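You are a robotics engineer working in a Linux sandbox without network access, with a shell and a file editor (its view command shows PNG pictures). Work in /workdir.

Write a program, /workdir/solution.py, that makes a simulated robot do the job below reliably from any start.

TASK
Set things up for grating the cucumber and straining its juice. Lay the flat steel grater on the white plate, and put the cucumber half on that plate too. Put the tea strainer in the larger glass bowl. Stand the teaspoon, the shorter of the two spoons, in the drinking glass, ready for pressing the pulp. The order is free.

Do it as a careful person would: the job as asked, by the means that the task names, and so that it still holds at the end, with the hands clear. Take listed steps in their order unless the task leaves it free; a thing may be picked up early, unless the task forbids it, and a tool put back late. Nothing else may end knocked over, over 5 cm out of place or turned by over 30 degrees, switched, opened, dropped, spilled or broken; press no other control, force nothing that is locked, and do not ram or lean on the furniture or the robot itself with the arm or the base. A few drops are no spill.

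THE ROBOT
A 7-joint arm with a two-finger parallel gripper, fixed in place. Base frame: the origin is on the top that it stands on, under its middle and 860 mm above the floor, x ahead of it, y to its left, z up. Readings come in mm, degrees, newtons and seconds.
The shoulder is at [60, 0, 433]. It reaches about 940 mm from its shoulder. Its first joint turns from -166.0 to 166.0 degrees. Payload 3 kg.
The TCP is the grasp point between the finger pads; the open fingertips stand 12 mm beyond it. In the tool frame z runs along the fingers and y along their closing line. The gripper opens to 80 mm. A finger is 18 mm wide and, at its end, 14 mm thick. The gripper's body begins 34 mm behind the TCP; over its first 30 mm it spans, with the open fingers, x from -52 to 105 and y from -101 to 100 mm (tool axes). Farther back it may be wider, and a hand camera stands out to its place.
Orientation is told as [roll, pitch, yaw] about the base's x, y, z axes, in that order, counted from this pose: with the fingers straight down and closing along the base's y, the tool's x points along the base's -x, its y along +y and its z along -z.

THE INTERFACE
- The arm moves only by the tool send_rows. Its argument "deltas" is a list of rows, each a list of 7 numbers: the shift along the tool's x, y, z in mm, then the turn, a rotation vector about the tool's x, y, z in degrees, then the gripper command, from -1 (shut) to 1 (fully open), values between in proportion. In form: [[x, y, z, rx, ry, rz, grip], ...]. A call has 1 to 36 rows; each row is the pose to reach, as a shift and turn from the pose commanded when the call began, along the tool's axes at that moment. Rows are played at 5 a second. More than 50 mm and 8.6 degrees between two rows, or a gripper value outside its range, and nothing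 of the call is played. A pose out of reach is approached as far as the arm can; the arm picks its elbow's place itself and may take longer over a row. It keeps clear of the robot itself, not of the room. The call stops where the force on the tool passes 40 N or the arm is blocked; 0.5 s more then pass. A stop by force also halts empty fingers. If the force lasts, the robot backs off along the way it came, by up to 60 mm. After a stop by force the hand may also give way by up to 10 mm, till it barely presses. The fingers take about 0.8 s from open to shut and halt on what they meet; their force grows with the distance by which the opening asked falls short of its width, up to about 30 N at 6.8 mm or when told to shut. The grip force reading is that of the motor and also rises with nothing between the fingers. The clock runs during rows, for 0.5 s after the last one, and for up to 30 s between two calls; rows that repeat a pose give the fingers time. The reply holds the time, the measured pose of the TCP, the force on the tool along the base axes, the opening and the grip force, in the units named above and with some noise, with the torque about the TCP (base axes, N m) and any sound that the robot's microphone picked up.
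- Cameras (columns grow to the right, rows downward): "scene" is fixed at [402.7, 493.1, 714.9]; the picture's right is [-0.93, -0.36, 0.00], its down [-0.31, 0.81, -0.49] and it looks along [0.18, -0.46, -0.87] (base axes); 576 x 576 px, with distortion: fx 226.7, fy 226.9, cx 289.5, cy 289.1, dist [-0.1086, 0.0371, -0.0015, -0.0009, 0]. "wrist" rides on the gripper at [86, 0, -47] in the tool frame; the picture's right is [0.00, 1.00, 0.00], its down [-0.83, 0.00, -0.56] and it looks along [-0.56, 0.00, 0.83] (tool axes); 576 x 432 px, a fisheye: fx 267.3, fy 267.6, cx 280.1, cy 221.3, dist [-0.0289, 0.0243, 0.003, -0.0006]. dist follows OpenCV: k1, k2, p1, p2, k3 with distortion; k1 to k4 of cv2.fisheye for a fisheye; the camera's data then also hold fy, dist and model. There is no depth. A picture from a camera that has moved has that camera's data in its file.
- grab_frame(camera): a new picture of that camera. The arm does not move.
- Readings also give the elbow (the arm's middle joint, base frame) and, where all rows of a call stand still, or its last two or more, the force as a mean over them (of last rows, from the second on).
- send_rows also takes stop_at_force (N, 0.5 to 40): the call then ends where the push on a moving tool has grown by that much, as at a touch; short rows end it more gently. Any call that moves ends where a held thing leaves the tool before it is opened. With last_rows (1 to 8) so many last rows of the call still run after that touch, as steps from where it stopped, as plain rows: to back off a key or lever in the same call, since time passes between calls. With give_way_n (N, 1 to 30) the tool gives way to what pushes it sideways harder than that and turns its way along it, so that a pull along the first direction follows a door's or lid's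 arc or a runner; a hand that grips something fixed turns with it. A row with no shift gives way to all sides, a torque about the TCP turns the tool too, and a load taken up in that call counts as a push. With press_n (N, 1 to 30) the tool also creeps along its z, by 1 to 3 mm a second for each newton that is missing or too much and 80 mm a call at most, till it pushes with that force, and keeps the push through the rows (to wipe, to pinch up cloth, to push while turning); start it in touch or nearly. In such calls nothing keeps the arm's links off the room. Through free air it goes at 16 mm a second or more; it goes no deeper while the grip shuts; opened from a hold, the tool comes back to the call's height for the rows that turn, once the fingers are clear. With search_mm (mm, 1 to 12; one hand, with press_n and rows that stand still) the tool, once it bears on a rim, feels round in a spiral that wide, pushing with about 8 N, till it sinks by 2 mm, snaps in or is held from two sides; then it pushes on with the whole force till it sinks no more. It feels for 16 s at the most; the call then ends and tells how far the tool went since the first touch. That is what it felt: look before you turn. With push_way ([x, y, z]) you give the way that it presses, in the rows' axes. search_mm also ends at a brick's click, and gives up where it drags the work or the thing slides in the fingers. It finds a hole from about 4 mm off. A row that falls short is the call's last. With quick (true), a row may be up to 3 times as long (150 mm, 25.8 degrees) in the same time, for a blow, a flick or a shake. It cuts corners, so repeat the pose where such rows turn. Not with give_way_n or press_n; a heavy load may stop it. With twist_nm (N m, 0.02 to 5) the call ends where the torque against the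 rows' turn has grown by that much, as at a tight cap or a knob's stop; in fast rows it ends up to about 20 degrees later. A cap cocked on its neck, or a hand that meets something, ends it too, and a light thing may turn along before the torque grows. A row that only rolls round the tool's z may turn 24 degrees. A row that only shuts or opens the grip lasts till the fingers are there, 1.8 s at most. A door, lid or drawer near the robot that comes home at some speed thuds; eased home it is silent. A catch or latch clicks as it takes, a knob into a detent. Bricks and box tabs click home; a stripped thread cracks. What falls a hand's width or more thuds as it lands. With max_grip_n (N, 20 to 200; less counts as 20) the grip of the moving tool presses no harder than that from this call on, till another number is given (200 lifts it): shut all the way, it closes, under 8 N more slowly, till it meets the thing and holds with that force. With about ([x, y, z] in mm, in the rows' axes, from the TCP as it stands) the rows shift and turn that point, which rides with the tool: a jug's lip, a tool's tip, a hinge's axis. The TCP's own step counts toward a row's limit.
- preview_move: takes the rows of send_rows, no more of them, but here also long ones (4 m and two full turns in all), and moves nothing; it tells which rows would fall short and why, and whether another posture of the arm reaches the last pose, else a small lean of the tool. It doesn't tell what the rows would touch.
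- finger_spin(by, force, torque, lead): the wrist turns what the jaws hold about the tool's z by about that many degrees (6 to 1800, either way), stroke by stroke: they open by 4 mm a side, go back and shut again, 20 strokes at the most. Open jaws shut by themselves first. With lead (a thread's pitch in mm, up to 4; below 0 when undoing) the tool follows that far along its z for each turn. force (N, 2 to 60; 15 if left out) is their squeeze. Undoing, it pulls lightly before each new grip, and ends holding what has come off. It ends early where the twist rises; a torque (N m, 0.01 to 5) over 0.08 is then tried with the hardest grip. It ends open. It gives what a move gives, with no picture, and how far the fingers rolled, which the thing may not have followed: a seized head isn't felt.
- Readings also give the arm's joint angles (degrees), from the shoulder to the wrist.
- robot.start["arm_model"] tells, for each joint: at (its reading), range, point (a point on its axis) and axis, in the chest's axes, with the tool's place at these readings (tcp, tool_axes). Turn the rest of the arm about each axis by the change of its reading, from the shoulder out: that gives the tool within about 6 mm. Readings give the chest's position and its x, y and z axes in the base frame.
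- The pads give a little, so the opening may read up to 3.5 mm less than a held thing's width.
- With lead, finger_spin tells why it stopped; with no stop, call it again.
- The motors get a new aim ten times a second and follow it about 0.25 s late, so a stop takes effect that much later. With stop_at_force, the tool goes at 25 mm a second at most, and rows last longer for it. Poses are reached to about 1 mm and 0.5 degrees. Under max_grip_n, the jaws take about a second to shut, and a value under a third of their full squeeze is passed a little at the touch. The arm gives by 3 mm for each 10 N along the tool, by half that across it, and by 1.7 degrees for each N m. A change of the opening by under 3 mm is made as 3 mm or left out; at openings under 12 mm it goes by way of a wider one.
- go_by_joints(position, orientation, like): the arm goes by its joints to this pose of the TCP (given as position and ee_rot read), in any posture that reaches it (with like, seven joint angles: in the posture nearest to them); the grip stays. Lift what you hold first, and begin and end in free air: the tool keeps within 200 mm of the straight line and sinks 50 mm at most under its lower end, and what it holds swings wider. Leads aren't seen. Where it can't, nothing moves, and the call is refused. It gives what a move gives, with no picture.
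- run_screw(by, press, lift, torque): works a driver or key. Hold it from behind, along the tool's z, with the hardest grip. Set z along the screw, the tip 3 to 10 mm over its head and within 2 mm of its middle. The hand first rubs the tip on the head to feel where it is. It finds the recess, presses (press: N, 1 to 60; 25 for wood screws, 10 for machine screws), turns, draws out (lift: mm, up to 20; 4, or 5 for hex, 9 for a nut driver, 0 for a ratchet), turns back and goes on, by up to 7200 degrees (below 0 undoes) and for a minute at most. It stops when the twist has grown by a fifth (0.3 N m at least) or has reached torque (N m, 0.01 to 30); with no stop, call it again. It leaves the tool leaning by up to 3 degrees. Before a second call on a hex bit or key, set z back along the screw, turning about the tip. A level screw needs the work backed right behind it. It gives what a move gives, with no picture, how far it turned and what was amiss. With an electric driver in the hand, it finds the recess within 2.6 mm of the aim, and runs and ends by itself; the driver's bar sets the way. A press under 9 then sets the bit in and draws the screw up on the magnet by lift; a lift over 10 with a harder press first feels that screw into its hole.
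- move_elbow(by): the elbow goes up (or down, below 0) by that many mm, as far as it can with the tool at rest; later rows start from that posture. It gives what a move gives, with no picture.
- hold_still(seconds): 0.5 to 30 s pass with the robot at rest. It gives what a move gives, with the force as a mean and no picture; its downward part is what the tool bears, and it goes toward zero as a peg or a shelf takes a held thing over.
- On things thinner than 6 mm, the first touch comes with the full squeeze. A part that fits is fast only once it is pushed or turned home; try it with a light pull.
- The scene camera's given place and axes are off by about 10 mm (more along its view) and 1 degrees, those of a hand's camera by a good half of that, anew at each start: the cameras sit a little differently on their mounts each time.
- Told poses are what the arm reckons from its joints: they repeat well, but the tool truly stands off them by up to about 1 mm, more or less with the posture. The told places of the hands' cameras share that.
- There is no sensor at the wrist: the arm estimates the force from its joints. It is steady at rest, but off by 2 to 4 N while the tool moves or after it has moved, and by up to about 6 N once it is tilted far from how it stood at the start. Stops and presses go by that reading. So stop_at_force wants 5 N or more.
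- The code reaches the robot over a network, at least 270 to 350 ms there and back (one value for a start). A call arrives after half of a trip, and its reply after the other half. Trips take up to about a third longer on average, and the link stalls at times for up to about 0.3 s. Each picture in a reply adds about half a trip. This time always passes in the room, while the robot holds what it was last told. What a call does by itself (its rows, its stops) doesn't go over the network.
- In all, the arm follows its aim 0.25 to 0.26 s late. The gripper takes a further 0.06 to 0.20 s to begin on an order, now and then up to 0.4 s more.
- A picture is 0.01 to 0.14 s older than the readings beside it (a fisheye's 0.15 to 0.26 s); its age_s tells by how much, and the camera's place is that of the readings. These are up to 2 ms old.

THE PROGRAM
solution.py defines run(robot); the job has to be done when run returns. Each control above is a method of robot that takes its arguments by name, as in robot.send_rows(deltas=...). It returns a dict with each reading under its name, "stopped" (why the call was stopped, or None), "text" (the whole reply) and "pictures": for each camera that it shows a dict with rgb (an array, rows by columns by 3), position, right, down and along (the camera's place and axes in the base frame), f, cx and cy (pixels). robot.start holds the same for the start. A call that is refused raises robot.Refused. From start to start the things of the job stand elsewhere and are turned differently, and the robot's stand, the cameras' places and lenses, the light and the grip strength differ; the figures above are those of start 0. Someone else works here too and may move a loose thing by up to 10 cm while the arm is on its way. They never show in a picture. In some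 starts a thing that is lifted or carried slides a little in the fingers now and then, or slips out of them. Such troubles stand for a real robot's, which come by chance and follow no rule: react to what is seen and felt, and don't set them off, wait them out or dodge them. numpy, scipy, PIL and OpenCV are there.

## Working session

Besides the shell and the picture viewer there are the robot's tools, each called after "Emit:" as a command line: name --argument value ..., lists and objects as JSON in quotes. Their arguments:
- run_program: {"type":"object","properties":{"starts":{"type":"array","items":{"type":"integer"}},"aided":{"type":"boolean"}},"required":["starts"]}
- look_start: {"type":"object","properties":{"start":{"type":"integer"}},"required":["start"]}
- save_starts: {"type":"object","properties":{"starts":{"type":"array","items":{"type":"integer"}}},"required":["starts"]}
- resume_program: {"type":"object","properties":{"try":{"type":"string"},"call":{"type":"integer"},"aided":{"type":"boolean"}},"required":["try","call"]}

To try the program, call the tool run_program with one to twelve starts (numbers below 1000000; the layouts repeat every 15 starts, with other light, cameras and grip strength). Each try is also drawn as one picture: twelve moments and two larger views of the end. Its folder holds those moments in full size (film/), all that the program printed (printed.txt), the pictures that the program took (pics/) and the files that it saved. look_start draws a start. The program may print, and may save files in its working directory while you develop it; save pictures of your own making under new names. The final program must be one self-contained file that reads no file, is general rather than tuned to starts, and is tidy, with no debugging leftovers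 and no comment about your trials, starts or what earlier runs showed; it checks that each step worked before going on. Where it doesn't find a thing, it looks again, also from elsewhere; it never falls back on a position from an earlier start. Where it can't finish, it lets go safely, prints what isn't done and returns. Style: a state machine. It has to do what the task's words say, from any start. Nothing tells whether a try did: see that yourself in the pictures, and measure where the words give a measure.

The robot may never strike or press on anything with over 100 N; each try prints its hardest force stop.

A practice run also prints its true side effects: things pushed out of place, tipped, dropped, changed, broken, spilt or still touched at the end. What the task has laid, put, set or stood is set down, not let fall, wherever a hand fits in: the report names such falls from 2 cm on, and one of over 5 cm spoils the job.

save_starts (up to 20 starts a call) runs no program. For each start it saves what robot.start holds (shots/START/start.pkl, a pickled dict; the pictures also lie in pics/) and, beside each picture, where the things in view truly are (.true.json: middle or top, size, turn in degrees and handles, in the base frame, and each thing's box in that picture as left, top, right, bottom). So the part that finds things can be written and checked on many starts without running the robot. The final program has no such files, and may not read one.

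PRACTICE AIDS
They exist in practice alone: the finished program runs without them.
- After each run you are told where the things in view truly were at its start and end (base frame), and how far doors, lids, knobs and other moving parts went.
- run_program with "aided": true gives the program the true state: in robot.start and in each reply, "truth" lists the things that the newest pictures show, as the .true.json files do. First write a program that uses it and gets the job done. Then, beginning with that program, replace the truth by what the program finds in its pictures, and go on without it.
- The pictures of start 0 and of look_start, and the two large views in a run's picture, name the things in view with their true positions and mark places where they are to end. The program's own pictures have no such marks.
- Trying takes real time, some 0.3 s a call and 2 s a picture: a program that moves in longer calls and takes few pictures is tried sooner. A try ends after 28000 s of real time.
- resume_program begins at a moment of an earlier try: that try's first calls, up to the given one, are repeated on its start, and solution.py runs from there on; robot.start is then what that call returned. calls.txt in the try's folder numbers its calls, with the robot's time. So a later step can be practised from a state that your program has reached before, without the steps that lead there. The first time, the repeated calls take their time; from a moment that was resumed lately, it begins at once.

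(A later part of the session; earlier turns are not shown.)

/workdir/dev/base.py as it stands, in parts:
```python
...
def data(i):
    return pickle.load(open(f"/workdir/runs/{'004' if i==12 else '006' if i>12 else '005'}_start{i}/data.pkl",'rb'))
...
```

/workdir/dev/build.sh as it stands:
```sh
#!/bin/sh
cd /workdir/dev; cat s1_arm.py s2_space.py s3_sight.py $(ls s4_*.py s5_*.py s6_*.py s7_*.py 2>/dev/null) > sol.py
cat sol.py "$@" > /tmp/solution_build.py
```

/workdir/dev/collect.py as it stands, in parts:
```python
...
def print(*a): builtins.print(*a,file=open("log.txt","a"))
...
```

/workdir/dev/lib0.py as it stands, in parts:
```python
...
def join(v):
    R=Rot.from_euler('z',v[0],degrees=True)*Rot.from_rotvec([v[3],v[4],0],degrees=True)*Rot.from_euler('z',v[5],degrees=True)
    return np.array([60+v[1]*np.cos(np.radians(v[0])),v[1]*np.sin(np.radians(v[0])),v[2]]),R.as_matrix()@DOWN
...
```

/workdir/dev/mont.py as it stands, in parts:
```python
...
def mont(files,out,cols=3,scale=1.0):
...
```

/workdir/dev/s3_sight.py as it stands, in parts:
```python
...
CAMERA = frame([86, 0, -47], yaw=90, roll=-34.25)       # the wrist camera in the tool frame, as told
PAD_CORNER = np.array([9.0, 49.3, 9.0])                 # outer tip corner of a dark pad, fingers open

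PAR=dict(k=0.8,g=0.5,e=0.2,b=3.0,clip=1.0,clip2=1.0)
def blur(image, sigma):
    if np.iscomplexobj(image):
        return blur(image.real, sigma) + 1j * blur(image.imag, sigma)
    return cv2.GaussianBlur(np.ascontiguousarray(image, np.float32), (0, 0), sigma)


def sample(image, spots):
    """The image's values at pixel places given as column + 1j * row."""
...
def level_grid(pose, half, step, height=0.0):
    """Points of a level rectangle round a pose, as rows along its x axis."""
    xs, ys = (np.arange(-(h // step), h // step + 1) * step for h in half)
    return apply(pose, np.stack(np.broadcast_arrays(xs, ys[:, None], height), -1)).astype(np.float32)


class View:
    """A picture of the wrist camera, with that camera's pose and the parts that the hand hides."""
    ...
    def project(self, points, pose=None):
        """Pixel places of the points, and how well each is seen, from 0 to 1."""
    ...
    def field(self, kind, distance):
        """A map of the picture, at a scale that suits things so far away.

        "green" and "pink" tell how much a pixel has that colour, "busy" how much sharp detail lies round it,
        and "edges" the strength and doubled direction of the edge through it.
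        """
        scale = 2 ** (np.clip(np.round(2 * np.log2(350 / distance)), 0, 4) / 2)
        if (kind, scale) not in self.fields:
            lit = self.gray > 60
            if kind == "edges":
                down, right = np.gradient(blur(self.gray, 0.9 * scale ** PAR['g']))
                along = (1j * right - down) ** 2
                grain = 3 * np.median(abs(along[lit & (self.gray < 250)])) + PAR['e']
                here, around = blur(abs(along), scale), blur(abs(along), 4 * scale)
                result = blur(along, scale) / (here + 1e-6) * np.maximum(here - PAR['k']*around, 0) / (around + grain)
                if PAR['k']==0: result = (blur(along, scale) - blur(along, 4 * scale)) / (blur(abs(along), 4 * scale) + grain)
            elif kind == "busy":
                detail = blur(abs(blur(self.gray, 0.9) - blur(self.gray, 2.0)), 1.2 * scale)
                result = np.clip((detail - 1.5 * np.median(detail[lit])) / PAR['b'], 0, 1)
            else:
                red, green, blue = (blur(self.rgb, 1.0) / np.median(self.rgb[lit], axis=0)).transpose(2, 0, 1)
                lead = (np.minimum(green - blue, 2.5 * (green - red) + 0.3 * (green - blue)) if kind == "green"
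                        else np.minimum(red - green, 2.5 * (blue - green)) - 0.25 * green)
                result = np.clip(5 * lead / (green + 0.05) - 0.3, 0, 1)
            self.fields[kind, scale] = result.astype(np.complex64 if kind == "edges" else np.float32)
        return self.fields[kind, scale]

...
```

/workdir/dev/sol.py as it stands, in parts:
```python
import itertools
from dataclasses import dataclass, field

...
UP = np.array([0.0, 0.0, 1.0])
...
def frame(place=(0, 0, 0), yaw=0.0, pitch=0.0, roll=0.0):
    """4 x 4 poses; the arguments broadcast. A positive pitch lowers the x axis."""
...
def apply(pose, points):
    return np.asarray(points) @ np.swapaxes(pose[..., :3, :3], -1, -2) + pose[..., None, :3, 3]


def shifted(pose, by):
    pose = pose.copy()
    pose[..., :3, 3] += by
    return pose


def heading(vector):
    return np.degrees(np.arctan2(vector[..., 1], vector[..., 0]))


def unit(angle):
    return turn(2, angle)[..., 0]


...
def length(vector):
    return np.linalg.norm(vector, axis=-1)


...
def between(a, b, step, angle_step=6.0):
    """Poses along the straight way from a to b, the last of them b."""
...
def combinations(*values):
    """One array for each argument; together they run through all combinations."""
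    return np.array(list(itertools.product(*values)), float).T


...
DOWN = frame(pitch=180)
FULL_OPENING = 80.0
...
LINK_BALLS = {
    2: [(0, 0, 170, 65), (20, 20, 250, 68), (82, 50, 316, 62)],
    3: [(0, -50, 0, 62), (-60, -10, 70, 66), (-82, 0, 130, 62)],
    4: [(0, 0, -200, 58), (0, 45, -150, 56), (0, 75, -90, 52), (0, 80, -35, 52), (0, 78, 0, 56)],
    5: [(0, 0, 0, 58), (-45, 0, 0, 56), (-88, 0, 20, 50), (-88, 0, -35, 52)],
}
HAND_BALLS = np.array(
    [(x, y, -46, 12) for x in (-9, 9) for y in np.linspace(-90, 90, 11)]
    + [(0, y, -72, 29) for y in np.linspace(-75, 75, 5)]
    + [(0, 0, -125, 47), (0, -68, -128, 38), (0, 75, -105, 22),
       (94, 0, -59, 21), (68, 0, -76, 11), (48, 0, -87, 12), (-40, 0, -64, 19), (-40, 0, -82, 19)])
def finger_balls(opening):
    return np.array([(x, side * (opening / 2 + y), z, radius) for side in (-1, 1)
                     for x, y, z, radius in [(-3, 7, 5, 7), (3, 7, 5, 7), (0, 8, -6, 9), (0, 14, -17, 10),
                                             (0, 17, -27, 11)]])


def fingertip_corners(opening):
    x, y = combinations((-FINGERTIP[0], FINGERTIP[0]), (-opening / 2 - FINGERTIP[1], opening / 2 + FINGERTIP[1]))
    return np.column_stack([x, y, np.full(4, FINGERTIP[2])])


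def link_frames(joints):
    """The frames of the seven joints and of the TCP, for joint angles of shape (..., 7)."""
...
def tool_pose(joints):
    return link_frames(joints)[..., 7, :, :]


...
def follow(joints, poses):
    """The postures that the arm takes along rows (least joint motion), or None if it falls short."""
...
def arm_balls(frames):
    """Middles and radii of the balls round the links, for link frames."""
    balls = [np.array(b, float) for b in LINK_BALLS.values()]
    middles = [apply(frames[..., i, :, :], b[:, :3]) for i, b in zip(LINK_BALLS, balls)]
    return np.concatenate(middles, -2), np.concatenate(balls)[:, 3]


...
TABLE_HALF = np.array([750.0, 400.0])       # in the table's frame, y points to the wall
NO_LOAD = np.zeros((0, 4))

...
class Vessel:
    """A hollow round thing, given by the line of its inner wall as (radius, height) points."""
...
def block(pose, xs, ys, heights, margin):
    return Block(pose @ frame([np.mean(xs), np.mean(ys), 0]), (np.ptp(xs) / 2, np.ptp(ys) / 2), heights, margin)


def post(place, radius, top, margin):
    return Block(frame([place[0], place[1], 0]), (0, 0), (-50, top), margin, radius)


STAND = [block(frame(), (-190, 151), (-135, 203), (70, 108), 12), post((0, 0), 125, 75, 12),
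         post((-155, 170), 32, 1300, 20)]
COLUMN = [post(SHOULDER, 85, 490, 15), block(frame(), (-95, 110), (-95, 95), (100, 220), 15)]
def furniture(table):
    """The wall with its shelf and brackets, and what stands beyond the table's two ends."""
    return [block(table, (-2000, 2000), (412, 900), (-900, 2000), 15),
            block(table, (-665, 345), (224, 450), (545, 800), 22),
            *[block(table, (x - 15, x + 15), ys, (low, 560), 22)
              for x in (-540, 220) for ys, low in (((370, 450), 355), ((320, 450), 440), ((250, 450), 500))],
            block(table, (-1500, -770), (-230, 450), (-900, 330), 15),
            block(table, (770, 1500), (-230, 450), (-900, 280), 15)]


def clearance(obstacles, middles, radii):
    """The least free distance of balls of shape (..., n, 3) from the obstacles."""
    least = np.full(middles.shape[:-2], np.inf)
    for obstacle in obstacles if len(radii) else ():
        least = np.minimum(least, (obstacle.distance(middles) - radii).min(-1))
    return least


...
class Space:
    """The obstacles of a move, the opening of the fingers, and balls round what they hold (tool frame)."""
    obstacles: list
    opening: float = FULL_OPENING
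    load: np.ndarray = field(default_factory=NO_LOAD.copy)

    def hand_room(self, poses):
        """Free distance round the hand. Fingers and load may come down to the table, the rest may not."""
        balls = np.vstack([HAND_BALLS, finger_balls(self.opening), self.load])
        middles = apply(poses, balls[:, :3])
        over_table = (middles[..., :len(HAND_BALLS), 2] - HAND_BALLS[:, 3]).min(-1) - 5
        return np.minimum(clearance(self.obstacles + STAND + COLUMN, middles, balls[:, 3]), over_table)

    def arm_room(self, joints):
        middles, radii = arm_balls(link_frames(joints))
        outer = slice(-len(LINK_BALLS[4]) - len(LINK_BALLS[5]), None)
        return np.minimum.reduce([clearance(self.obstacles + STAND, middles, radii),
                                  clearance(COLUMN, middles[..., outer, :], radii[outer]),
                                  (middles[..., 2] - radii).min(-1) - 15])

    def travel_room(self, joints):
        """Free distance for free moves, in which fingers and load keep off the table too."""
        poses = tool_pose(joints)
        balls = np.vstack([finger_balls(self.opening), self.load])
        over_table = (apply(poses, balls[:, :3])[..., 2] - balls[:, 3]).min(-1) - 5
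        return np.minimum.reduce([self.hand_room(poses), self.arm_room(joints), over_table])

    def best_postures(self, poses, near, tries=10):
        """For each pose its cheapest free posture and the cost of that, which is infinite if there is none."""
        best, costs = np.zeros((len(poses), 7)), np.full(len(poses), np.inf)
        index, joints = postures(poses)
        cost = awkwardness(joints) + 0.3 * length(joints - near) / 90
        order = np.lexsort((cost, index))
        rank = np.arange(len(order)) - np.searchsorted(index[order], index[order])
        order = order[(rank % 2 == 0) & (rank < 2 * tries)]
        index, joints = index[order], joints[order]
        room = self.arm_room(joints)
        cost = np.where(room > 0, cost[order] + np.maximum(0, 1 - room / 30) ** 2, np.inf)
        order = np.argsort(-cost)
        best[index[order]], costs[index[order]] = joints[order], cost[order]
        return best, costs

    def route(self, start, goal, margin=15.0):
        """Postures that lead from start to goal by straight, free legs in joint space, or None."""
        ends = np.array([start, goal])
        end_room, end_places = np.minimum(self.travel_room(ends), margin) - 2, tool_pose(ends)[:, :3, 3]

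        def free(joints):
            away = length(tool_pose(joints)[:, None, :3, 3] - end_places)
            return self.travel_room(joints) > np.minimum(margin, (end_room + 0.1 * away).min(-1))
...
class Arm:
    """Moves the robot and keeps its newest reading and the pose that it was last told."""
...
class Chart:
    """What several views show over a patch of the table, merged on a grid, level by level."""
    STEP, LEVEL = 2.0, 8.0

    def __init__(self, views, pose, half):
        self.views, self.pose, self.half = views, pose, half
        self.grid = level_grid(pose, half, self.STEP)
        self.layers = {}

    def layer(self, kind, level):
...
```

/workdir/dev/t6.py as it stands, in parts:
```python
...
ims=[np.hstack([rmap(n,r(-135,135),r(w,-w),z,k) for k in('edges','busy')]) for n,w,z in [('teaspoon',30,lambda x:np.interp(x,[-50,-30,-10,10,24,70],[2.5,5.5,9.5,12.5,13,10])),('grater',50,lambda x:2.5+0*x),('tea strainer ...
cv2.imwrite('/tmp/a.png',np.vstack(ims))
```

```bash
cd /workdir/dev && python - <<'E'
s=open('s3_sight.py').read()
s=s.replace("PAR=dict(k=0.8,g=0.5,e=0.2,b=3.0,clip=1.0,clip2=1.0)\n","").replace("0.9 * scale ** PAR['g']","0.9 * np.sqrt(scale)").replace("PAR['e']","0.2").replace("PAR['k']*around","0.8 * around").replace("PAR['b']","3")
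s=s.replace("                if PAR['k']==0: result = (blur(along, scale) - blur(along, 4 * scale)) / (blur(abs(along), 4 * scale) + grain)\n","")
open('s3_sight.py','w').write(s)
E
cat > s4_things.py <<'E'


# ---------------------------------------------------------------- fitting shapes to pictures

@dataclass
class Pattern:
    """Weighted points, with directions, at which a thing shows in one kind of map (see View.field)."""
    points: np.ndarray
    directions: np.ndarray
    weights: np.ndarray
    kind: str

    def __add__(self, other):
        return Pattern(np.vstack([self.points, other.points]), np.vstack([self.directions, other.directions]),
                       np.r_[self.weights, other.weights], self.kind)

    def moved(self, matrix):
        return Pattern(apply(matrix, self.points), self.directions @ matrix[:3, :3].T, self.weights, self.kind)

    def mirrored(self):
        return self + self.moved(np.diag([1.0, -1, 1, 1]))

    def shares(self):
        return (self.weights / self.weights[self.weights > 0].sum()).astype(np.float32)

    def reach(self):
        return length(self.points[:, :2]).max()

    def scores(self, poses, views):
        """How well the pattern fits the views at each of the poses, from 0 to 1."""
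        points = apply(poses, self.points).astype(np.float32)
        directions = (self.directions @ np.swapaxes(poses[:, :3, :3], 1, 2)).astype(np.float32)
        found, total = 0, 0.05
        for view in views:
            spots, seen = view.project(points)
            response = sample(view.field(self.kind, length(points.mean((0, 1)) - view.place)), spots)
            if self.kind == "edges":
                step = view.project(points + directions)[0] - spots + 1e-6
                response = np.minimum((response * step.conj() / step).real, 1.0)
            weight = seen * view.weight(points)
            found, total = found + weight * response, total + weight
        shown = (total > 0.06) @ np.maximum(self.shares(), 0)
        return (found / total) @ self.shares() / np.minimum(shown + 0.25, 1).clip(0.7)

    def refine(self, pose, views, freedoms=("x", "y", "yaw"), span=3.0, about=None):
        """The best fitting pose near the given one, and its score. The freedoms count in the frame about."""
        about = frame(pose[:3, 3], heading(pose[:2, 0])) if about is None else about
        steps = dict.fromkeys(("x", "y", "z", "yaw", "pitch", "roll"), np.zeros(3 ** len(freedoms)))
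        steps.update(zip(freedoms, combinations(*[(0, -1, 1)] * len(freedoms))))
        shifts = np.column_stack([steps["x"], steps["y"], steps["z"]])
        turns = np.degrees([steps["yaw"], steps["pitch"], 3 * steps["roll"]]) / self.reach()
        while span > 0.3:
            poses = about @ frame(span * shifts, *(span * turns)) @ np.linalg.inv(about) @ pose
            score = self.scores(poses, views)
            pose, span = poses[score.argmax()], span * (0.75 if score.argmax() else 0.5)
        return pose, float(score.max())


def line(corners, weight=1.0, spacing=5.0, kind="edges"):
    corners = np.array(corners, float)
    run = np.r_[0, np.cumsum(length(np.diff(corners, axis=0)))]
    stops = np.linspace(0, run[-1], max(2, round(run[-1] / spacing) + 1))
    ends = np.column_stack([np.interp(stops, run, c) for c in corners.T])
    steps = np.diff(ends, axis=0)
    return Pattern(ends[:-1] + steps / 2, steps / length(steps)[:, None], np.full(len(steps), weight), kind)


def oval(middle, half_length, half_width, weight=1.0, count=40, pitch=0.0, kind="edges"):
    angles, size = np.arange(count) * 360 / count, (half_length, half_width, 0)
    steps = unit(angles + 90) * size
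    flat = Pattern(unit(angles) * size, steps / length(steps)[:, None], np.full(count, weight), kind)
    return flat.moved(frame(middle, pitch=pitch))


def ring(radius, height, weight=1.0, count=48, kind="edges"):
    return oval((0, 0, height), radius, radius, weight, count, kind=kind)


def best_views(views, place, count=5):
    return sorted(views, key=lambda view: -float(view.weight(place) * view.project(place[None])[1][0]))[:count]


class Chart:
    """What several views show over a patch of the table, merged on a grid, level by level."""
    STEP, LEVEL, BORDER = 2.0, 8.0, 100

    def __init__(self, views, pose, half):
        self.views, self.yaw = views, heading(pose[:2, 0])
        self.grid = level_grid(pose, half, self.STEP)
        self.layers = {}

    def layer(self, kind, level):
        if (kind, level) not in self.layers:
            height = (level + 0.5) * self.LEVEL
            grid = self.grid + np.float32([0, 0, height])
            found, total = np.zeros(grid.shape[:2], np.complex64), np.full(grid.shape[:2], 0.15, np.float32)
            for view in self.views:
                rows, columns = np.nonzero(view.project(grid[::16, ::16])[1] * view.weight(grid[::16, ::16]) > 0.04)
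                if len(rows) < 2:
                    continue
                part = np.s_[max(16 * rows.min() - 16, 0):16 * rows.max() + 16,
                             max(16 * columns.min() - 16, 0):16 * columns.max() + 16]
                spots, seen = view.project(grid[part])
                response = sample(view.field(kind, 0.7 * max(view.place[2] - height, 50)), spots)
                if kind == "edges":
                    edges, (down, right), response = response, np.gradient(spots), 0
                    for way in np.exp(1j * np.radians([0, 60, 120])).astype(np.complex64):
                        step = right * way.real + down * way.imag + 1e-6
                        response = response + np.minimum((edges * step.conj() / step).real, 1.0) * (way * way / 1.5)
                weight = seen * view.weight(grid[part])
                found[part] += weight * response
                total[part] += weight
            found /= total
            self.layers[kind, level] = [np.pad(part, self.BORDER) for part in (found.real, found.imag)]
        return self.layers[kind, level]

    def search(self, pattern, is_round, count):
        """The poses on the table at which the pattern fits best, clear of the robot's foot."""
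        rows, columns = self.grid.shape[:2]
        best, best_yaw = np.zeros((rows, columns), np.float32), np.zeros((rows, columns), np.float32)
        for yaw in [0] if is_round else np.arange(0, 360, np.degrees(4 / pattern.reach())):
            turned, score = pattern.moved(frame(yaw=yaw)), np.zeros_like(best)
            doubled = unit(2 * heading(turned.directions) * (pattern.kind == "edges"))[:, :2]
            for point, factors in zip(turned.points, doubled * pattern.shares()[:, None]):
                column, row = np.round(point[:2] / self.STEP).astype(int) + self.BORDER
                for layer, factor in zip(self.layer(pattern.kind, int(max(point[2], 0) // self.LEVEL)), factors):
                    cv2.scaleAdd(layer[row:row + rows, column:column + columns], float(factor), score, score)
            best_yaw[score > best] = yaw
            best = np.maximum(best, score)
        best[length(self.grid) < FOOT_RADIUS + (pattern.reach() if is_round else 10)] = 0
        poses = []
        for _ in range(count):
            row, column = np.unravel_index(best.argmax(), best.shape)
            poses.append(frame(self.grid[row, column], self.yaw + best_yaw[row, column]))
            cv2.circle(best, (int(column), int(row)), 5, 0, -1)
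        return poses


def true_mount(mount, views, things):
    """Tilts the camera about the fingertips, which it has right already, till the views agree best on the things."""
    pivot = frame(apply(np.linalg.inv(CAMERA @ mount), [PAD_CORNER * (1, 0, 1)])[0])
    chosen = [(thing, best_views(views, thing.pose[:3, 3], 6)) for thing in things]

    def agreement(candidate):
        for view in views:
            view.pose = view.told @ candidate
        return sum(thing.outline.refine(thing.pose, near, span=2.0)[1] for thing, near in chosen)

    for step in (0.4, 0.3, 0.15):
        tilts = frame((0, 0, 0), 0, *(step * combinations((0, -1, 1), (0, -1, 1))))
        mount = max(mount @ pivot @ tilts @ np.linalg.inv(pivot), key=agreement)
    agreement(mount)
    return mount
E
cat > s5_models.py <<'E'


# ---------------------------------------------------------------- the things

@dataclass
class Grip:
    """A place where the fingers may close across a thing's x axis."""
    point: tuple
    width: float
    opening: float
    cost: float = 0.0


@dataclass(eq=False)
class Thing:
    """A kind of thing, in its own frame as it lies on the table, and where it was last seen."""
    name: str
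    outline: Pattern
    least: float                    # the score from which a fit is believed
    body: Pattern = None            # where it looks busy, and where beside it the table looks calm
    balls: np.ndarray = None        # cover of a long thing: x, y, z, radius
    wall: tuple = None              # (radius, height) points of a round thing, from its floor to its rim
    grips: tuple = ()
    pose: np.ndarray = None

    def score(self, pose, views):
        edges = self.outline.scores(pose[None], views)[0]
        return float(edges if self.body is None else edges * max(self.body.scores(pose[None], views)[0], 0))

    def fit(self, pose, views, **options):
        """The best fitting pose near the given one, and its score."""
        options.setdefault("freedoms", ("x", "y") if self.wall else ("x", "y", "yaw"))
        pose = self.outline.refine(pose, views, **options)[0]
        return pose, self.score(pose, views)

    def search(self, chart, count=8):
        """Fits all over the chart, the best first."""
        poses = chart.search(self.outline, bool(self.wall), count)
        return sorted((self.fit(pose, best_views(chart.views, pose[:3, 3])) for pose in poses), key=lambda f: -f[1])

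    def middle(self, pose=None):
        return apply(self.pose if pose is None else pose, self.outline.points).mean(0)

    def cover(self, pose):
        return np.column_stack([apply(pose, self.balls[:, :3]), self.balls[:, 3]])

    def obstacle(self, margin=3.0):
        if self.wall:
            return post(self.pose[:3, 3], self.wall[-1][0] + 2, self.wall[-1][1], margin)
        level = frame(self.pose[:3, 3] * (1, 1, 0), heading(self.pose[:2, 0]))
        balls = self.cover(np.linalg.inv(level) @ self.pose)
        low, high = (balls[:, :3] - balls[:, 3:]).min(0), (balls[:, :3] + balls[:, 3:]).max(0)
        return block(level, (low[0], high[0]), (low[1], high[1]), (-50, high[2]), margin)


def beads(corners, radius, spacing):
    points = line(corners, spacing=spacing).points
    return np.column_stack([points, np.full(len(points), radius)])


def spoon(name, size, grips=()):
    def lifted(corners):
        return [(x, y, np.interp(x, (-50, -30, -10, 10, 24, 70), (2.5, 5.5, 9.5, 12.5, 13, 10))) for x, y in corners]

    scale = np.diag([size, size, size, 1])
    outline = (line(lifted([(-68, 3.5), (-62, 4.7), (-50, 4.5), (-30, 3.7), (-10, 2.6), (10, 2), (24, 2.5)]), 1, 5.5)
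               + line(lifted([(-69.5, 0), (-69.5, 3)]), 2)).mirrored() + oval((47.5, 0, 11.5), 22.5, 14.3, 1, 24, 4)
    calm = (line(lifted([(-68, 16), (-50, 16), (10, 16)]), -0.7, 8) + line(lifted([(-77, 1.5), (-92, 1.5)]), -3)
            + line(lifted([(26, 21), (47, 25), (68, 20), (79, 8), (80, 0)]), -1.5, 6))
    body = (line(lifted([(-66, 0), (-50, 0), (10, 0), (66, 0)]), kind="busy") + oval((47.5, 0, 11.5), 18, 11, 1, 12)
            + calm.mirrored())
    balls = np.vstack([beads(lifted([(-70, 0), (-50, 0), (10, 0), (30, 0)]), 4.5, 9),
                       [(x, y, 7, 7) for x, y in [(34, 0), (42, -7), (42, 7), (53, -7), (53, 7), (63, 0)]]])
    return Thing(name, outline.moved(scale), 0.2, body.moved(scale), balls * size, grips=grips)


def grater():
    def lifted(corners):
        return [(x, y, 2.5) for x, y in corners]

    outline = line(lifted([(-124, 0), (-121, 8), (-112, 14), (-50, 14), (-41, 9), (-19, 5), (-14, 8), (-10, 18),
                           (-3, 28), (6, 32.5), (117.5, 32.5), (121.5, 16), (123, 0)]), spacing=7)
    body = (line(lifted([(-110, 14), (-50, 14), (-19, 5), (8, 26), (116, 26), (116, 9), (10, 9)]), 1, 12, "busy")
            + line(lifted([(-137, 0), (-115, 28), (-25, 28), (2, 45), (130, 45), (136, 0)]), -1, 12)
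            + line(lifted([(-105, 0), (-55, 0)]), -1, 12))
    rim = line(lifted([(-122, 0), (-112, 12), (-50, 12), (-19, 3), (4, 30), (120, 30), (120, 0)]), spacing=18)
    balls = np.column_stack([rim.mirrored().points, np.full(2 * len(rim.points), 3.0)])
    grips = (Grip((32, 0, 2.5), 66, 80), Grip((65, 0, 2.5), 66, 80, 0.7), Grip((100, 0, 2.5), 66, 80, 2.5),
             Grip((-62, 0, 2.5), 30, 50, 2.0), Grip((-100, 0, 2.5), 30, 50, 4.0))
    return Thing("grater", outline.mirrored(), 0.3, body.mirrored(), balls, grips=grips)


def strainer():
    def lifted(corners):
        return [(x, y, 24.2 + 0.255 * x) for x, y in corners]

    wires = (line(lifted([(-92.5, 0), (-91, 5), (-85, 8.3), (-8, 6.2), (11, 9.5)]))
             + line(lifted([(80, 8), (88, 7), (90.5, 4), (90.5, 0)])))
    body = (line(lifted([(-88, 7), (11, 7), (30, 22), (60, 22), (72, 5), (35, 8)]), 1, 9, "busy")
            + line(lifted([(-104, 0), (-92, 21), (-8, 21), (20, 42), (46, 48), (75, 39), (100, 14)]), -0.8, 9))
    basket = oval(BASKET, 30, 30, count=10, pitch=-HANDLE_SLOPE).points
    balls = np.vstack([beads(lifted([(-92, y), (11, y)]), 3, 15) for y in (-6, 6)]
                      + [np.column_stack([basket, np.full(10, 5)]), [(86, 0, 46, 6), (47, 0, 22, 22)]])
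    grips = [Grip(lifted([(x, 0)])[0], 15, 34, cost) for x, cost in ((-10, 0), (-25, 0.3), (-45, 1), (-65, 2))]
    return Thing("tea strainer", wires.mirrored() + oval(BASKET, 35, 35, pitch=-HANDLE_SLOPE), 0.2, body.mirrored(),
                 balls, grips=tuple(grips))


def cucumber():
    outline = (line([(-28, 0, 20), (-14, 12, 20), (30, 14, 20), (30, 5, 20), (-15, 4, 20)], kind="green")
               + line([(-48, 0, 20), (-40, 22, 20), (-15, 31, 20), (48, 31, 20), (48, 0, 20)], -1.2, 6))
    balls = np.array([(-19, 0, 20, 17), (0, 0, 20, 20), (17, 0, 20, 20), (30, -13, 20, 8), (30, 13, 20, 8)], float)
    return Thing("cucumber half", outline.mirrored(), 0.6, balls=balls, grips=(Grip((3, 0, 21), 40, 64),))


BASKET, HANDLE_SLOPE = np.array([44.3, 0, 35.5]), 14.3      # middle of the strainer's rim, and its slope
SPOON_TIP = np.array([70.0, 0, 10])
PLATE_FLOOR, BOWL_FLOOR, GLASS_FLOOR = 8.5, 7.0, 15.0


def all_things():
    teaspoon_grips = tuple(Grip((x, 0, z), 8, 26, cost) for x, z, cost in
                           ((-50, 2.5, 0.3), (-38, 4.3, 0), (-26, 6.3, 0.2), (-5, 10.3, 1), (15, 12.7, 1.5)))
    things = [
        grater(), cucumber(), strainer(), spoon("teaspoon", 1, teaspoon_grips), spoon("tablespoon", 1.35),
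        Thing("plate", ring(111, 19.5, count=72), 0.35, wall=((97, 8), (104, 22), (111, 22))),
        Thing("large bowl", ring(79.3, 68.5, count=72) + ring(42.5, 8, 0.4), 0.22,
              wall=((40, 7), (57, 21), (67, 36), (73, 51), (77, 69), (80, 69))),
        Thing("drinking glass", ring(38.5, 91.5) + ring(34, 10, 0.3), 0.5, wall=((31, 15), (37, 92), (40, 92))),
        Thing("small bowl", ring(49.5, 48.5), 0.35, wall=((50, 49),)),
        Thing("dish", ring(42, 29), 0.45, wall=((43, 30),)),
        Thing("bottle", ring(8, 144, count=8, kind="pink") + ring(30, 144, -0.4, 12), 0.25, wall=((34, 153),))]
    return {thing.name: thing for thing in things}


# Each of these gives the poses in which a thing may be let go, in its target's frame, and their costs.

def grater_places():
    """The blade's end on the plate's floor and the handle on its rim, to one side to leave room."""
    yaw, side = combinations(range(0, 360, 15), (-24, 24))
    return frame(yaw=yaw) @ frame(np.column_stack([0 * side - 44, side, 0 * side + PLATE_FLOOR + 9]), 0, 4.2), 0 * yaw


def cucumber_places():
    way, out, yaw = combinations(range(0, 360, 20), (46, 54, 60), range(0, 360, 30))
    return frame(unit(way) * out[:, None] + PLATE_FLOOR * UP, way + yaw), (out - 46) / 50


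def strainer_places():
    """The basket on the bowl's floor and the handle on its rim."""
    yaw = np.arange(0.0, 360, 10)
    return frame(yaw=yaw) @ frame([3, 0, BOWL_FLOOR + BASKET[2]], 0, HANDLE_SLOPE + 18.5) @ frame(-BASKET), 0 * yaw


def teaspoon_places():
    """The tip on the middle of the glass's floor, the handle leaning toward the rim."""
    way, lean, spin = combinations(range(0, 360, 30), (4, 12, 21), range(0, 360, 30))
    standing = frame(yaw=way) @ frame([2, 0, GLASS_FLOOR + 2], 0, 90 - lean) @ frame(roll=spin, pitch=3)
    return standing @ frame(-SPOON_TIP), (21 - lean) / 20


@dataclass(eq=False)
class Job:
    words: str
    thing: str
    target: str
    places: callable
    rise: float                     # how far over its place the thing starts down
    done: bool = False
    tries: int = 0


def all_jobs():
    return [Job("lay the grater on the plate", "grater", "plate", grater_places, 70),
            Job("put the cucumber half on the plate", "cucumber half", "plate", cucumber_places, 70),
            Job("put the tea strainer in the larger bowl", "tea strainer", "large bowl", strainer_places, 95),
            Job("stand the teaspoon in the glass", "teaspoon", "drinking glass", teaspoon_places, 105)]
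E
python - <<'E'
s=open('/workdir/dev/s2_space.py').read()
s=s.replace('''STAND = [block(frame(), (-190, 151), (-135, 203), (70, 108), 12), post((0, 0), 125, 75, 12),''','''FOOT_RADIUS = 125.0
STAND = [block(frame(), (-190, 151), (-135, 203), (70, 108), 12), post((0, 0), FOOT_RADIUS, 75, 12),''')
s=s.replace("block(table, (-665, 345), (224, 450), (545, 800), 22)","block(table, (-700, 400), (224, 450), (545, 800), 22)").replace("(x - 15, x + 15)","(x - 30, x + 65)")
a=s.index('    """The obstacles of a move'); b=s.index("    def best_postures")
s=s[:a]+'''    """The obstacles of a move, the opening of the fingers, and balls round what they hold (tool frame).

    Zones are regions in which things may stand. In short moves at the work, fingers and load may enter them.
    """
    obstacles: list
    zones: list = field(default_factory=list)
    opening: float = FULL_OPENING
    load: np.ndarray = field(default_factory=NO_LOAD.copy)

    def hand_room(self, poses):
        """Free distance round the hand. Fingers and load may come down to the table, the rest may not."""
        balls = np.vstack([HAND_BALLS, finger_balls(self.opening), self.load])
        middles = apply(poses, balls[:, :3])
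        body = middles[..., :len(HAND_BALLS), :]
        return np.minimum.reduce([clearance(self.obstacles + STAND + COLUMN, middles, balls[:, 3]),
                                  clearance(self.zones, body, HAND_BALLS[:, 3]),
                                  (body[..., 2] - HAND_BALLS[:, 3]).min(-1) - FLAT_THINGS])

    def arm_room(self, joints):
        middles, radii = arm_balls(link_frames(joints))
        outer = slice(-len(LINK_BALLS[4]) - len(LINK_BALLS[5]), None)
        return np.minimum.reduce([clearance(self.obstacles + self.zones + STAND, middles, radii),
                                  clearance(COLUMN, middles[..., outer, :], radii[outer]),
                                  (middles[..., 2] - radii).min(-1) - FLAT_THINGS])

    def travel_room(self, joints):
        """Free distance for free moves, in which all of the hand keeps over low things and out of the zones."""
        poses = tool_pose(joints)
        balls = np.vstack([HAND_BALLS, finger_balls(self.opening), self.load])
        middles = apply(poses, balls[:, :3])
        return np.minimum.reduce([clearance(self.obstacles + self.zones + STAND + COLUMN, middles, balls[:, 3]),
                                  self.arm_room(joints), (middles[..., 2] - balls[:, 3]).min(-1) - LOW_THINGS])

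    def way_from(self, joints, poses):
        """The posture at the end of a free way along the poses, or None."""
        way = follow(joints, poses)
        if way is None or min(self.hand_room(poses).min(), self.arm_room(way).min()) < 0:
            return None
        return way[-1]

'''+s[b:]
s=s.replace("NO_LOAD = np.zeros((0, 4))","FLAT_THINGS, LOW_THINGS = 20.0, 50.0        # heights kept clear for things that are not looked for\nNO_LOAD = np.zeros((0, 4))")
open('/workdir/dev/s2_space.py','w').write(s)
E
cat > s6_plan.py <<'E'


# ---------------------------------------------------------------- planning

TIP_GAP = 0.5           # between the fingertips and what the thing lies on
LET_GO = 14.0           # how much wider than the thing the fingers open to let go


@dataclass
class Move:
    """A pose at the work, the hover pose from which a straight way leads to it, and the posture at that."""
    pose: np.ndarray
    hover: np.ndarray
    posture: np.ndarray
    cost: float


def grasps(thing):
    """Tool poses for taking the thing where it lies, their costs, and the grip that each uses."""
    index, tilt, roll, flip = combinations(range(len(thing.grips)), (-43, -30, -15, 0, 15, 25, 35, 43),
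                                           (0, -7, 7, -15, 15), (0, 180))
    grips = [thing.grips[int(i)] for i in index]
    across = frame(apply(thing.pose, [grip.point for grip in grips]), heading(thing.pose[:2, 0]), 0, roll)
    poses = across @ frame(pitch=-tilt) @ frame(yaw=flip) @ DOWN
    tips = apply(poses, np.array([fingertip_corners(grip.opening) for grip in grips]))[..., 2].min(-1)
    rise = np.maximum(max(thing.pose[2, 3], 0) + TIP_GAP - tips, 0) / across[:, 2, 2]
    poses = shifted(poses, rise[:, None] * across[:, :3, 2])
    held = apply(np.linalg.inv(poses) @ thing.pose, thing.balls[:, :3])
    gaps = length(held[:, :, None] - HAND_BALLS[:, :3]) - thing.balls[:, 3, None] - HAND_BALLS[:, 3]
    pinches = np.array([fingertip_corners(grip.width) - (0, 0, 1.5) for grip in grips]) * (1, 0, 1)
    pinches[..., 1] = np.outer([grip.width / 2 for grip in grips], (-1, 1, -1, 1))
    reaches = apply(poses, pinches)[..., 2].reshape(-1, 2, 2).min(1).max(1) < across[:, 2, 3] + 1.5
    out_of_sight = np.clip(-held[..., 0].mean(1) / 30, 0, 1)
    costs = np.array([grip.cost for grip in grips]) + (tilt / 45) ** 2 + (roll / 7) ** 2 + 1.5 * out_of_sight
    good = np.nonzero((gaps.min((1, 2)) > 2) & reaches)[0]
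    return poses[good], costs[good], [grips[i] for i in good]


def pick_moves(thing, space, near):
    """Yields (move, grip) for the ways of taking the thing, the cheapest first."""
    poses, costs, grips = grasps(thing)
    room = np.array([replace(space, opening=grip.opening).hand_room(pose) for pose, grip in zip(poses, grips)])
    joints, strain = space.best_postures(poses, near)
    costs = np.where(room > 0, costs + strain + np.maximum(0, 1 - room / 12) ** 2, np.inf)
    for i in np.argsort(costs)[:np.isfinite(costs).sum()]:
        outward = unit(heading(poses[i, :2, 3]))
        for way in (UP - poses[i, :3, 2], UP, -poses[i, :3, 2], UP + 0.4 * outward, UP - 0.4 * outward):
            hover = shifted(poses[i], 85 * way / way[2])
            posture = replace(space, opening=grips[i].opening).way_from(joints[i], between(poses[i], hover, 22))
            if posture is not None and space.hand_room(hover) > 0:
                yield Move(poses[i], hover, posture, costs[i]), grips[i]
                break


def place_move(places, costs, rise, held, space, near):
    """The cheapest way to bring a thing, held at that pose in the tool frame, to one of the places, or None."""
    poses = places @ np.linalg.inv(held)
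    room = space.hand_room(poses)
    poses, costs = poses[room > 0], (costs + 2 * np.maximum(0, 1 - room / 12) ** 2)[room > 0]
    if not len(poses):
        return None
    joints, strain = space.best_postures(poses, near, tries=5)
    costs = costs + strain + (np.degrees(np.arccos(-poses[:, 2, 2])) / 60) ** 2
    for i in np.argsort(costs)[:min(np.isfinite(costs).sum(), 12)]:
        hover = shifted(poses[i], rise * UP)
        posture = space.way_from(joints[i], between(poses[i], hover, 20))
        if posture is not None and replace(space, load=NO_LOAD).way_from(joints[i], way_out(poses[i])) is not None:
            return Move(poses[i], hover, posture, costs[i])
    return None


def way_out(pose):
    """Poses that draw the fingers off a thing, first along themselves and then up."""
    back = shifted(pose, -40 * pose[:3, 2])
    return np.concatenate([between(pose, back, 10), between(back, shifted(back, 45 * UP), 23)])


def viewpoints(place, distance, slant, others, space, near, across=None):
    """Postures for looking at a place, the best first. They differ from the other camera poses given."""
    slants, sides, rolls = combinations((0, 15, 30, 45, 55), range(0, 360, 30), range(0, 360, 30))
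    cameras = frame(place, sides, slants) @ frame([0, 0, distance], rolls - sides, 0, 168)
    poses = cameras @ np.linalg.inv(CAMERA)
    costs = 0.7 * ((slants - slant) / 15) ** 2
    for other in others:
        costs += 6 * np.maximum(0, 1 - length(cameras[:, :3, 3] - other[:3, 3]) / (0.6 * distance))
    if across is not None:
        costs += 2 * (1 - (cameras[:, :3, 0] @ across) ** 2)
    free = (space.hand_room(poses) > 20) & (poses[:, 2, 3] > LOW_THINGS + 30)
    joints, strain = space.best_postures(poses[free], near, tries=5)
    costs = costs[free] + strain + length(joints - near) / 200
    costs[space.travel_room(joints) < 10] = np.inf
    return joints[np.argsort(costs)[:min(np.isfinite(costs).sum(), 4)]]
E
sed -i 's/from dataclasses import dataclass, field/from dataclasses import dataclass, field, replace\nfrom enum import Enum, auto/; /^from scipy import ndimage/d' s1_arm.py
cat > s7_run.py <<'E'


# ---------------------------------------------------------------- the program

class State(Enum):
    ORIENT = auto()         # find the camera's mount and the table
    SURVEY = auto()         # look over the table for all things
    CHOOSE = auto()         # take up the next job that isn't done
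    LOCATE = auto()         # look closely at the job's thing and target
    APPROACH = auto()       # plan, and hover over the thing
    GRASP = auto()          # take it and lift it
    CARRY = auto()          # hover over its place
    PLACE = auto()          # set it down and draw back
    CHECK = auto()          # see whether it lies as asked
    RECOVER = auto()        # get the hand free after a trouble
    FINISH = auto()
    END = auto()


MAX_TRIES = 6


class Program:
    """The state machine. Each state is the method of its name, which returns the next state."""

    def __init__(self, robot):
        self.robot, self.arm = robot, Arm(robot)
        self.things, self.jobs = all_things(), all_jobs()
        self.mount, self.mount_trued, self.table = frame(), False, None
        self.job = self.move = self.grip = self.held = None
        self.guesses, self.parking = {}, False

    def run(self):
        state = State.ORIENT
        while state is not State.END:
            try:
                state = getattr(self, state.name.lower())()
            except Trouble as trouble:
                print(f"{state.name}: {trouble}")
                state = State.RECOVER

    # -- what is known

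    @property
    def thing(self):
        return self.things[self.job.thing]

    @property
    def target(self):
        return self.things[self.job.target]

    def space(self, without=(), hollow=None):
        """The free space as far as it is known, with the hand as it is."""
        if self.table is None:
            return Space([])
        obstacles = furniture(self.table)
        for thing in self.things.values():
            if thing is hollow:
                obstacles.append(Vessel(thing.pose[:3, 3], thing.wall, 1.0))
            elif thing.pose is not None and thing not in without and (self.held is None or thing is not self.thing):
                obstacles.append(thing.obstacle())
        bowl, bottle = self.things["large bowl"].pose, self.things["bottle"].pose
        gap = -2000 if bowl is None else (np.linalg.inv(self.table) @ bowl)[0, 3]
        height = 155 if bowl is None or bottle is None else 98
        zones = [block(self.table, xs, (232, 400), (-50, height), 3) for xs in ((-3000, gap - 125), (gap + 125, 3000))]
        load = NO_LOAD if self.held is None else self.thing.cover(self.held)
        return Space(obstacles, zones, self.arm.width, load)

    def placing(self, held, grip, near):
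        """The best move that sets the job's thing down at its target, if held so; or None."""
        space = replace(self.space([self.thing], self.target), opening=min(grip.width + LET_GO, FULL_OPENING),
                        load=self.thing.cover(held))
        places, costs = self.job.places()
        return place_move(frame(self.target.pose[:3, 3]) @ places, costs, self.job.rise, held, space, near)

    def plan(self):
        """The pick that is cheapest together with its placing, as (move, grip); or None."""
        best, best_cost = None, np.inf
        for count, (move, grip) in enumerate(pick_moves(self.thing, self.space([self.thing]), self.arm.joints)):
            if move.cost + 0.5 > best_cost or count > (60 if best is None else 25):
                break
            placing = self.placing(np.linalg.inv(move.pose) @ self.thing.pose, grip, move.posture)
            if placing is not None and move.cost + placing.cost < best_cost:
                best, best_cost = (move, grip), move.cost + placing.cost
        return best
E
./build.sh; cat > t8.py <<'E'
from sol import *
import base,time,pickle,sys
MT=pickle.load(open('mt2.pkl','rb'))
NAMES={'spoon':'tablespoon','large glass bowl':'large bowl','tumbler':'drinking glass','small glass bowl':'small bowl','dip dish':'dish','rose water bottle':'bottle'}
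def tpose(t): return frame([*t['centre'][:2],0],t['yaw']+(90 if t['name']=='grater' else 0))
class R: pass
def setup(i):
    D=base.data(i); r=R(); r.start=D['start']; P=Program(r); P.table=MT[i][1]
    for s in ([D['start']]+D['shots'])[::-1]:
        for t in s['truth']:
            n=NAMES.get(t['name'],t['name'])
            if n in P.things: P.things[n].pose=tpose(t)
    return P
def desc(P,move,grip):
    held=np.linalg.inv(move.pose)@P.thing.pose; g=np.linalg.inv(held); pl=P.placing(held,grip,move.posture)
    z=g[:3,2]; W=pl.pose@held
    return W,f"{P.job.thing[:6]} x{grip.point[0]} a{np.degrees(np.arctan2(z[0],-z[2])):.0f} b{np.degrees(np.arcsin(z[1])):.0f} cam{'+' if g[0,0]>0 else '-'} c{move.cost:.1f}+{pl.cost:.1f} t{np.degrees(np.arccos(-pl.pose[2,2])):.0f}"
if __name__=='__main__':
  for i in map(int,sys.argv[1:]):
    P=setup(i); out=[]; t0=time.time()
    for P.job in P.jobs:
        b=P.plan()
        if b is None: out.append(P.job.thing+' NONE picks=%d'%len(list(pick_moves(P.thing,P.space([P.thing]),P.arm.joints)))); continue
        W,d=desc(P,*b); out.append(d); P.thing.pose=W
    print(i,' | '.join(out),round(time.time()-t0),flush=True)
E
export OMP_NUM_THREADS=1; (python t8.py 0 1 2 3 4 5 6 7 > /tmp/o1 2>&1 & python t8.py 8 9 10 11 12 13 14 > /tmp/o2 2>&1; wait); cat /tmp/o1 /tmp/o2
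```

```text
0 grater NONE picks=45 | cucumb x3 a-0 b0 cam+ c0.3+0.1 t0 | tea strainer NONE picks=98 | teaspo x-38 a25 b6 cam+ c1.9+1.2 t47 5
1 grater NONE picks=15 | cucumb x3 a-0 b0 cam+ c0.4+0.1 t0 | tea strainer NONE picks=116 | teaspo x-38 a25 b-0 cam+ c0.8+1.7 t47 5
2 grater NONE picks=45 | cucumb x3 a-0 b0 cam+ c0.4+0.1 t0 | tea strainer NONE picks=0 | teaspo x-38 a25 b-0 cam+ c1.5+1.8 t47 6
3 grater NONE picks=15 | cucumb x3 a-0 b0 cam+ c0.3+0.1 t0 | tea strainer NONE picks=117 | teaspo x-38 a25 b0 cam+ c0.9+1.5 t47 6
4 grater NONE picks=36 | cucumb x3 a15 b0 cam+ c0.7+0.3 t15 | tea strainer NONE picks=119 | teaspo x-38 a25 b-0 cam+ c0.8+1.5 t50 6
5 grater NONE picks=2 | cucumb x3 a-0 b0 cam+ c0.5+0.2 t0 | tea strainer NONE picks=0 | teaspo x-38 a15 b-0 cam+ c0.6+1.7 t57 3
6 grater NONE picks=30 | cucumb x3 a0 b0 cam- c0.8+0.1 t0 | tea strainer NONE picks=127 | teaspo x-38 a25 b0 cam+ c0.9+1.9 t50 5
7 grater NONE picks=45 | cucumb x3 a-15 b0 cam- c1.0+0.2 t15 | tea strainer NONE picks=83 | teaspo x-38 a25 b0 cam+ c1.3+1.9 t50 6
8 grater NONE picks=10 | cucumb x3 a-0 b0 cam+ c0.3+0.1 t0 | tea strainer NONE picks=81 | teaspoon NONE picks=21 5
9 grater NONE picks=42 | cucumb x3 a-0 b0 cam+ c0.3+0.1 t0 | tea strainer NONE picks=128 | teaspo x-26 a15 b-0 cam+ c1.0+2.7 t57 6
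10 grater NONE picks=45 | cucumb x3 a35 b-0 cam+ c1.1+0.6 t35 | tea strainer NONE picks=0 | teaspo x-38 a25 b0 cam+ c0.8+1.6 t47 5
11 grater NONE picks=18 | cucumb x3 a-0 b0 cam+ c0.8+0.2 t0 | tea strainer NONE picks=119 | teaspo x-38 a25 b-0 cam+ c1.0+1.8 t47 6
12 grater NONE picks=43 | cucumb x3 a-0 b0 cam+ c0.3+0.2 t0 | tea strainer NONE picks=0 | teaspo x-38 a-0 b7 cam+ c2.2+6.8 t79 4
13 grater NONE picks=29 | cucumb x3 a-0 b0 cam+ c0.4+0.1 t0 | tea strainer NONE picks=119 | teaspo x-38 a15 b0 cam+ c0.8+1.9 t60 6
14 grater NONE picks=9 | cucumb x3 a0 b-0 cam- c0.8+0.1 t0 | tea strainer NONE picks=24 | teaspo x-38 a25 b-6 cam+ c2.1+1.3 t47 4
```

```bash
cd /workdir/dev && python - <<'E'
s=open('s2_space.py').read()
s=s.replace('''Zones are regions in which things may stand. In short moves at the work, fingers and load may enter them.
''','''Zones are regions in which things may stand. In short moves at the work, fingers and load may enter them,
    and the load may touch the vessels.
''').replace("    zones: list = field(default_factory=list)\n","    zones: list = field(default_factory=list)\n    vessels: list = field(default_factory=list)\n")
s=s.replace('''        body = middles[..., :len(HAND_BALLS), :]
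''','''        body, hand = middles[..., :len(HAND_BALLS), :], slice(len(balls) - len(self.load))
''').replace('''                                  clearance(self.zones, body, HAND_BALLS[:, 3]),
''','''                                  clearance(self.vessels, middles[..., hand, :], balls[hand, 3]),
                                  clearance(self.zones, body, HAND_BALLS[:, 3]),
''').replace("clearance(self.obstacles + self.zones + STAND, middles, radii)","clearance(self.obstacles + self.zones + self.vessels + STAND, middles, radii)")
open('s2_space.py','w').write(s)
s=open('s7_run.py').read()
s=s.replace("obstacles = furniture(self.table)","obstacles, vessels = furniture(self.table), []").replace("obstacles.append(Vessel(","vessels.append(Vessel(").replace("Space(obstacles, zones, self","Space(obstacles, zones, vessels, self")
open('s7_run.py','w').write(s)
E
./build.sh; cat > v4.py <<'E'
from base import *
ims=[]
for i in (2,5,10,12,14):
    D=data(i); t=D['T']['tea strainer']; print(i,t['centre'],t['yaw'])
    ims+=[s['pic']['rgb'][...,::-1] for s in D['shots'] if s['tag']=='tea strainer'][:2]
ims.append(data(12)['start']['pictures']['scene']['rgb'][150:366,100:388,::-1].repeat(2,0).repeat(2,1))
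mont(ims,'/tmp/a.png',3,1)
E
python v4.py; python t8.py 0 1 8 14
```

```text
2 [119.0, -194.0, 24.0] -148.0
5 [0.0, -200.0, 24.0] 0.0
10 [78.0, 272.0, 24.0] 9.0
12 [215.0, -26.0, 24.0] 68.0
14 [268.0, 31.0, 24.0] 63.0
0 grater x32 a0 b-0 cam- c0.4+0.2 t4 | cucumb x3 a-0 b0 cam+ c0.3+0.4 t0 | tea st x-10 a25 b-0 cam+ c0.6+0.5 t8 | teaspo x-38 a25 b6 cam+ c1.9+1.0 t47 3
1 grater x32 a-15 b0 cam- c0.8+0.6 t19 | cucumb x3 a-0 b0 cam+ c0.4+0.6 t0 | tea st x-10 a0 b-0 cam- c0.8+1.1 t33 | teaspo x-38 a25 b-0 cam+ c0.8+1.5 t47 4
8 grater x-62 a25 b-0 cam+ c2.9+1.9 t21 | cucumb x3 a-0 b0 cam+ c0.3+0.5 t0 | tea st x-10 a35 b0 cam+ c1.1+0.5 t2 | teaspoon NONE picks=21 3
14 grater x65 a-15 b-0 cam- c1.9+0.4 t19 | cucumb x3 a0 b-0 cam- c0.8+0.4 t0 | tea st x-10 a-15 b0 cam- c2.7+2.2 t48 | teaspo x-38 a25 b-6 cam+ c2.1+1.0 t47 2
```

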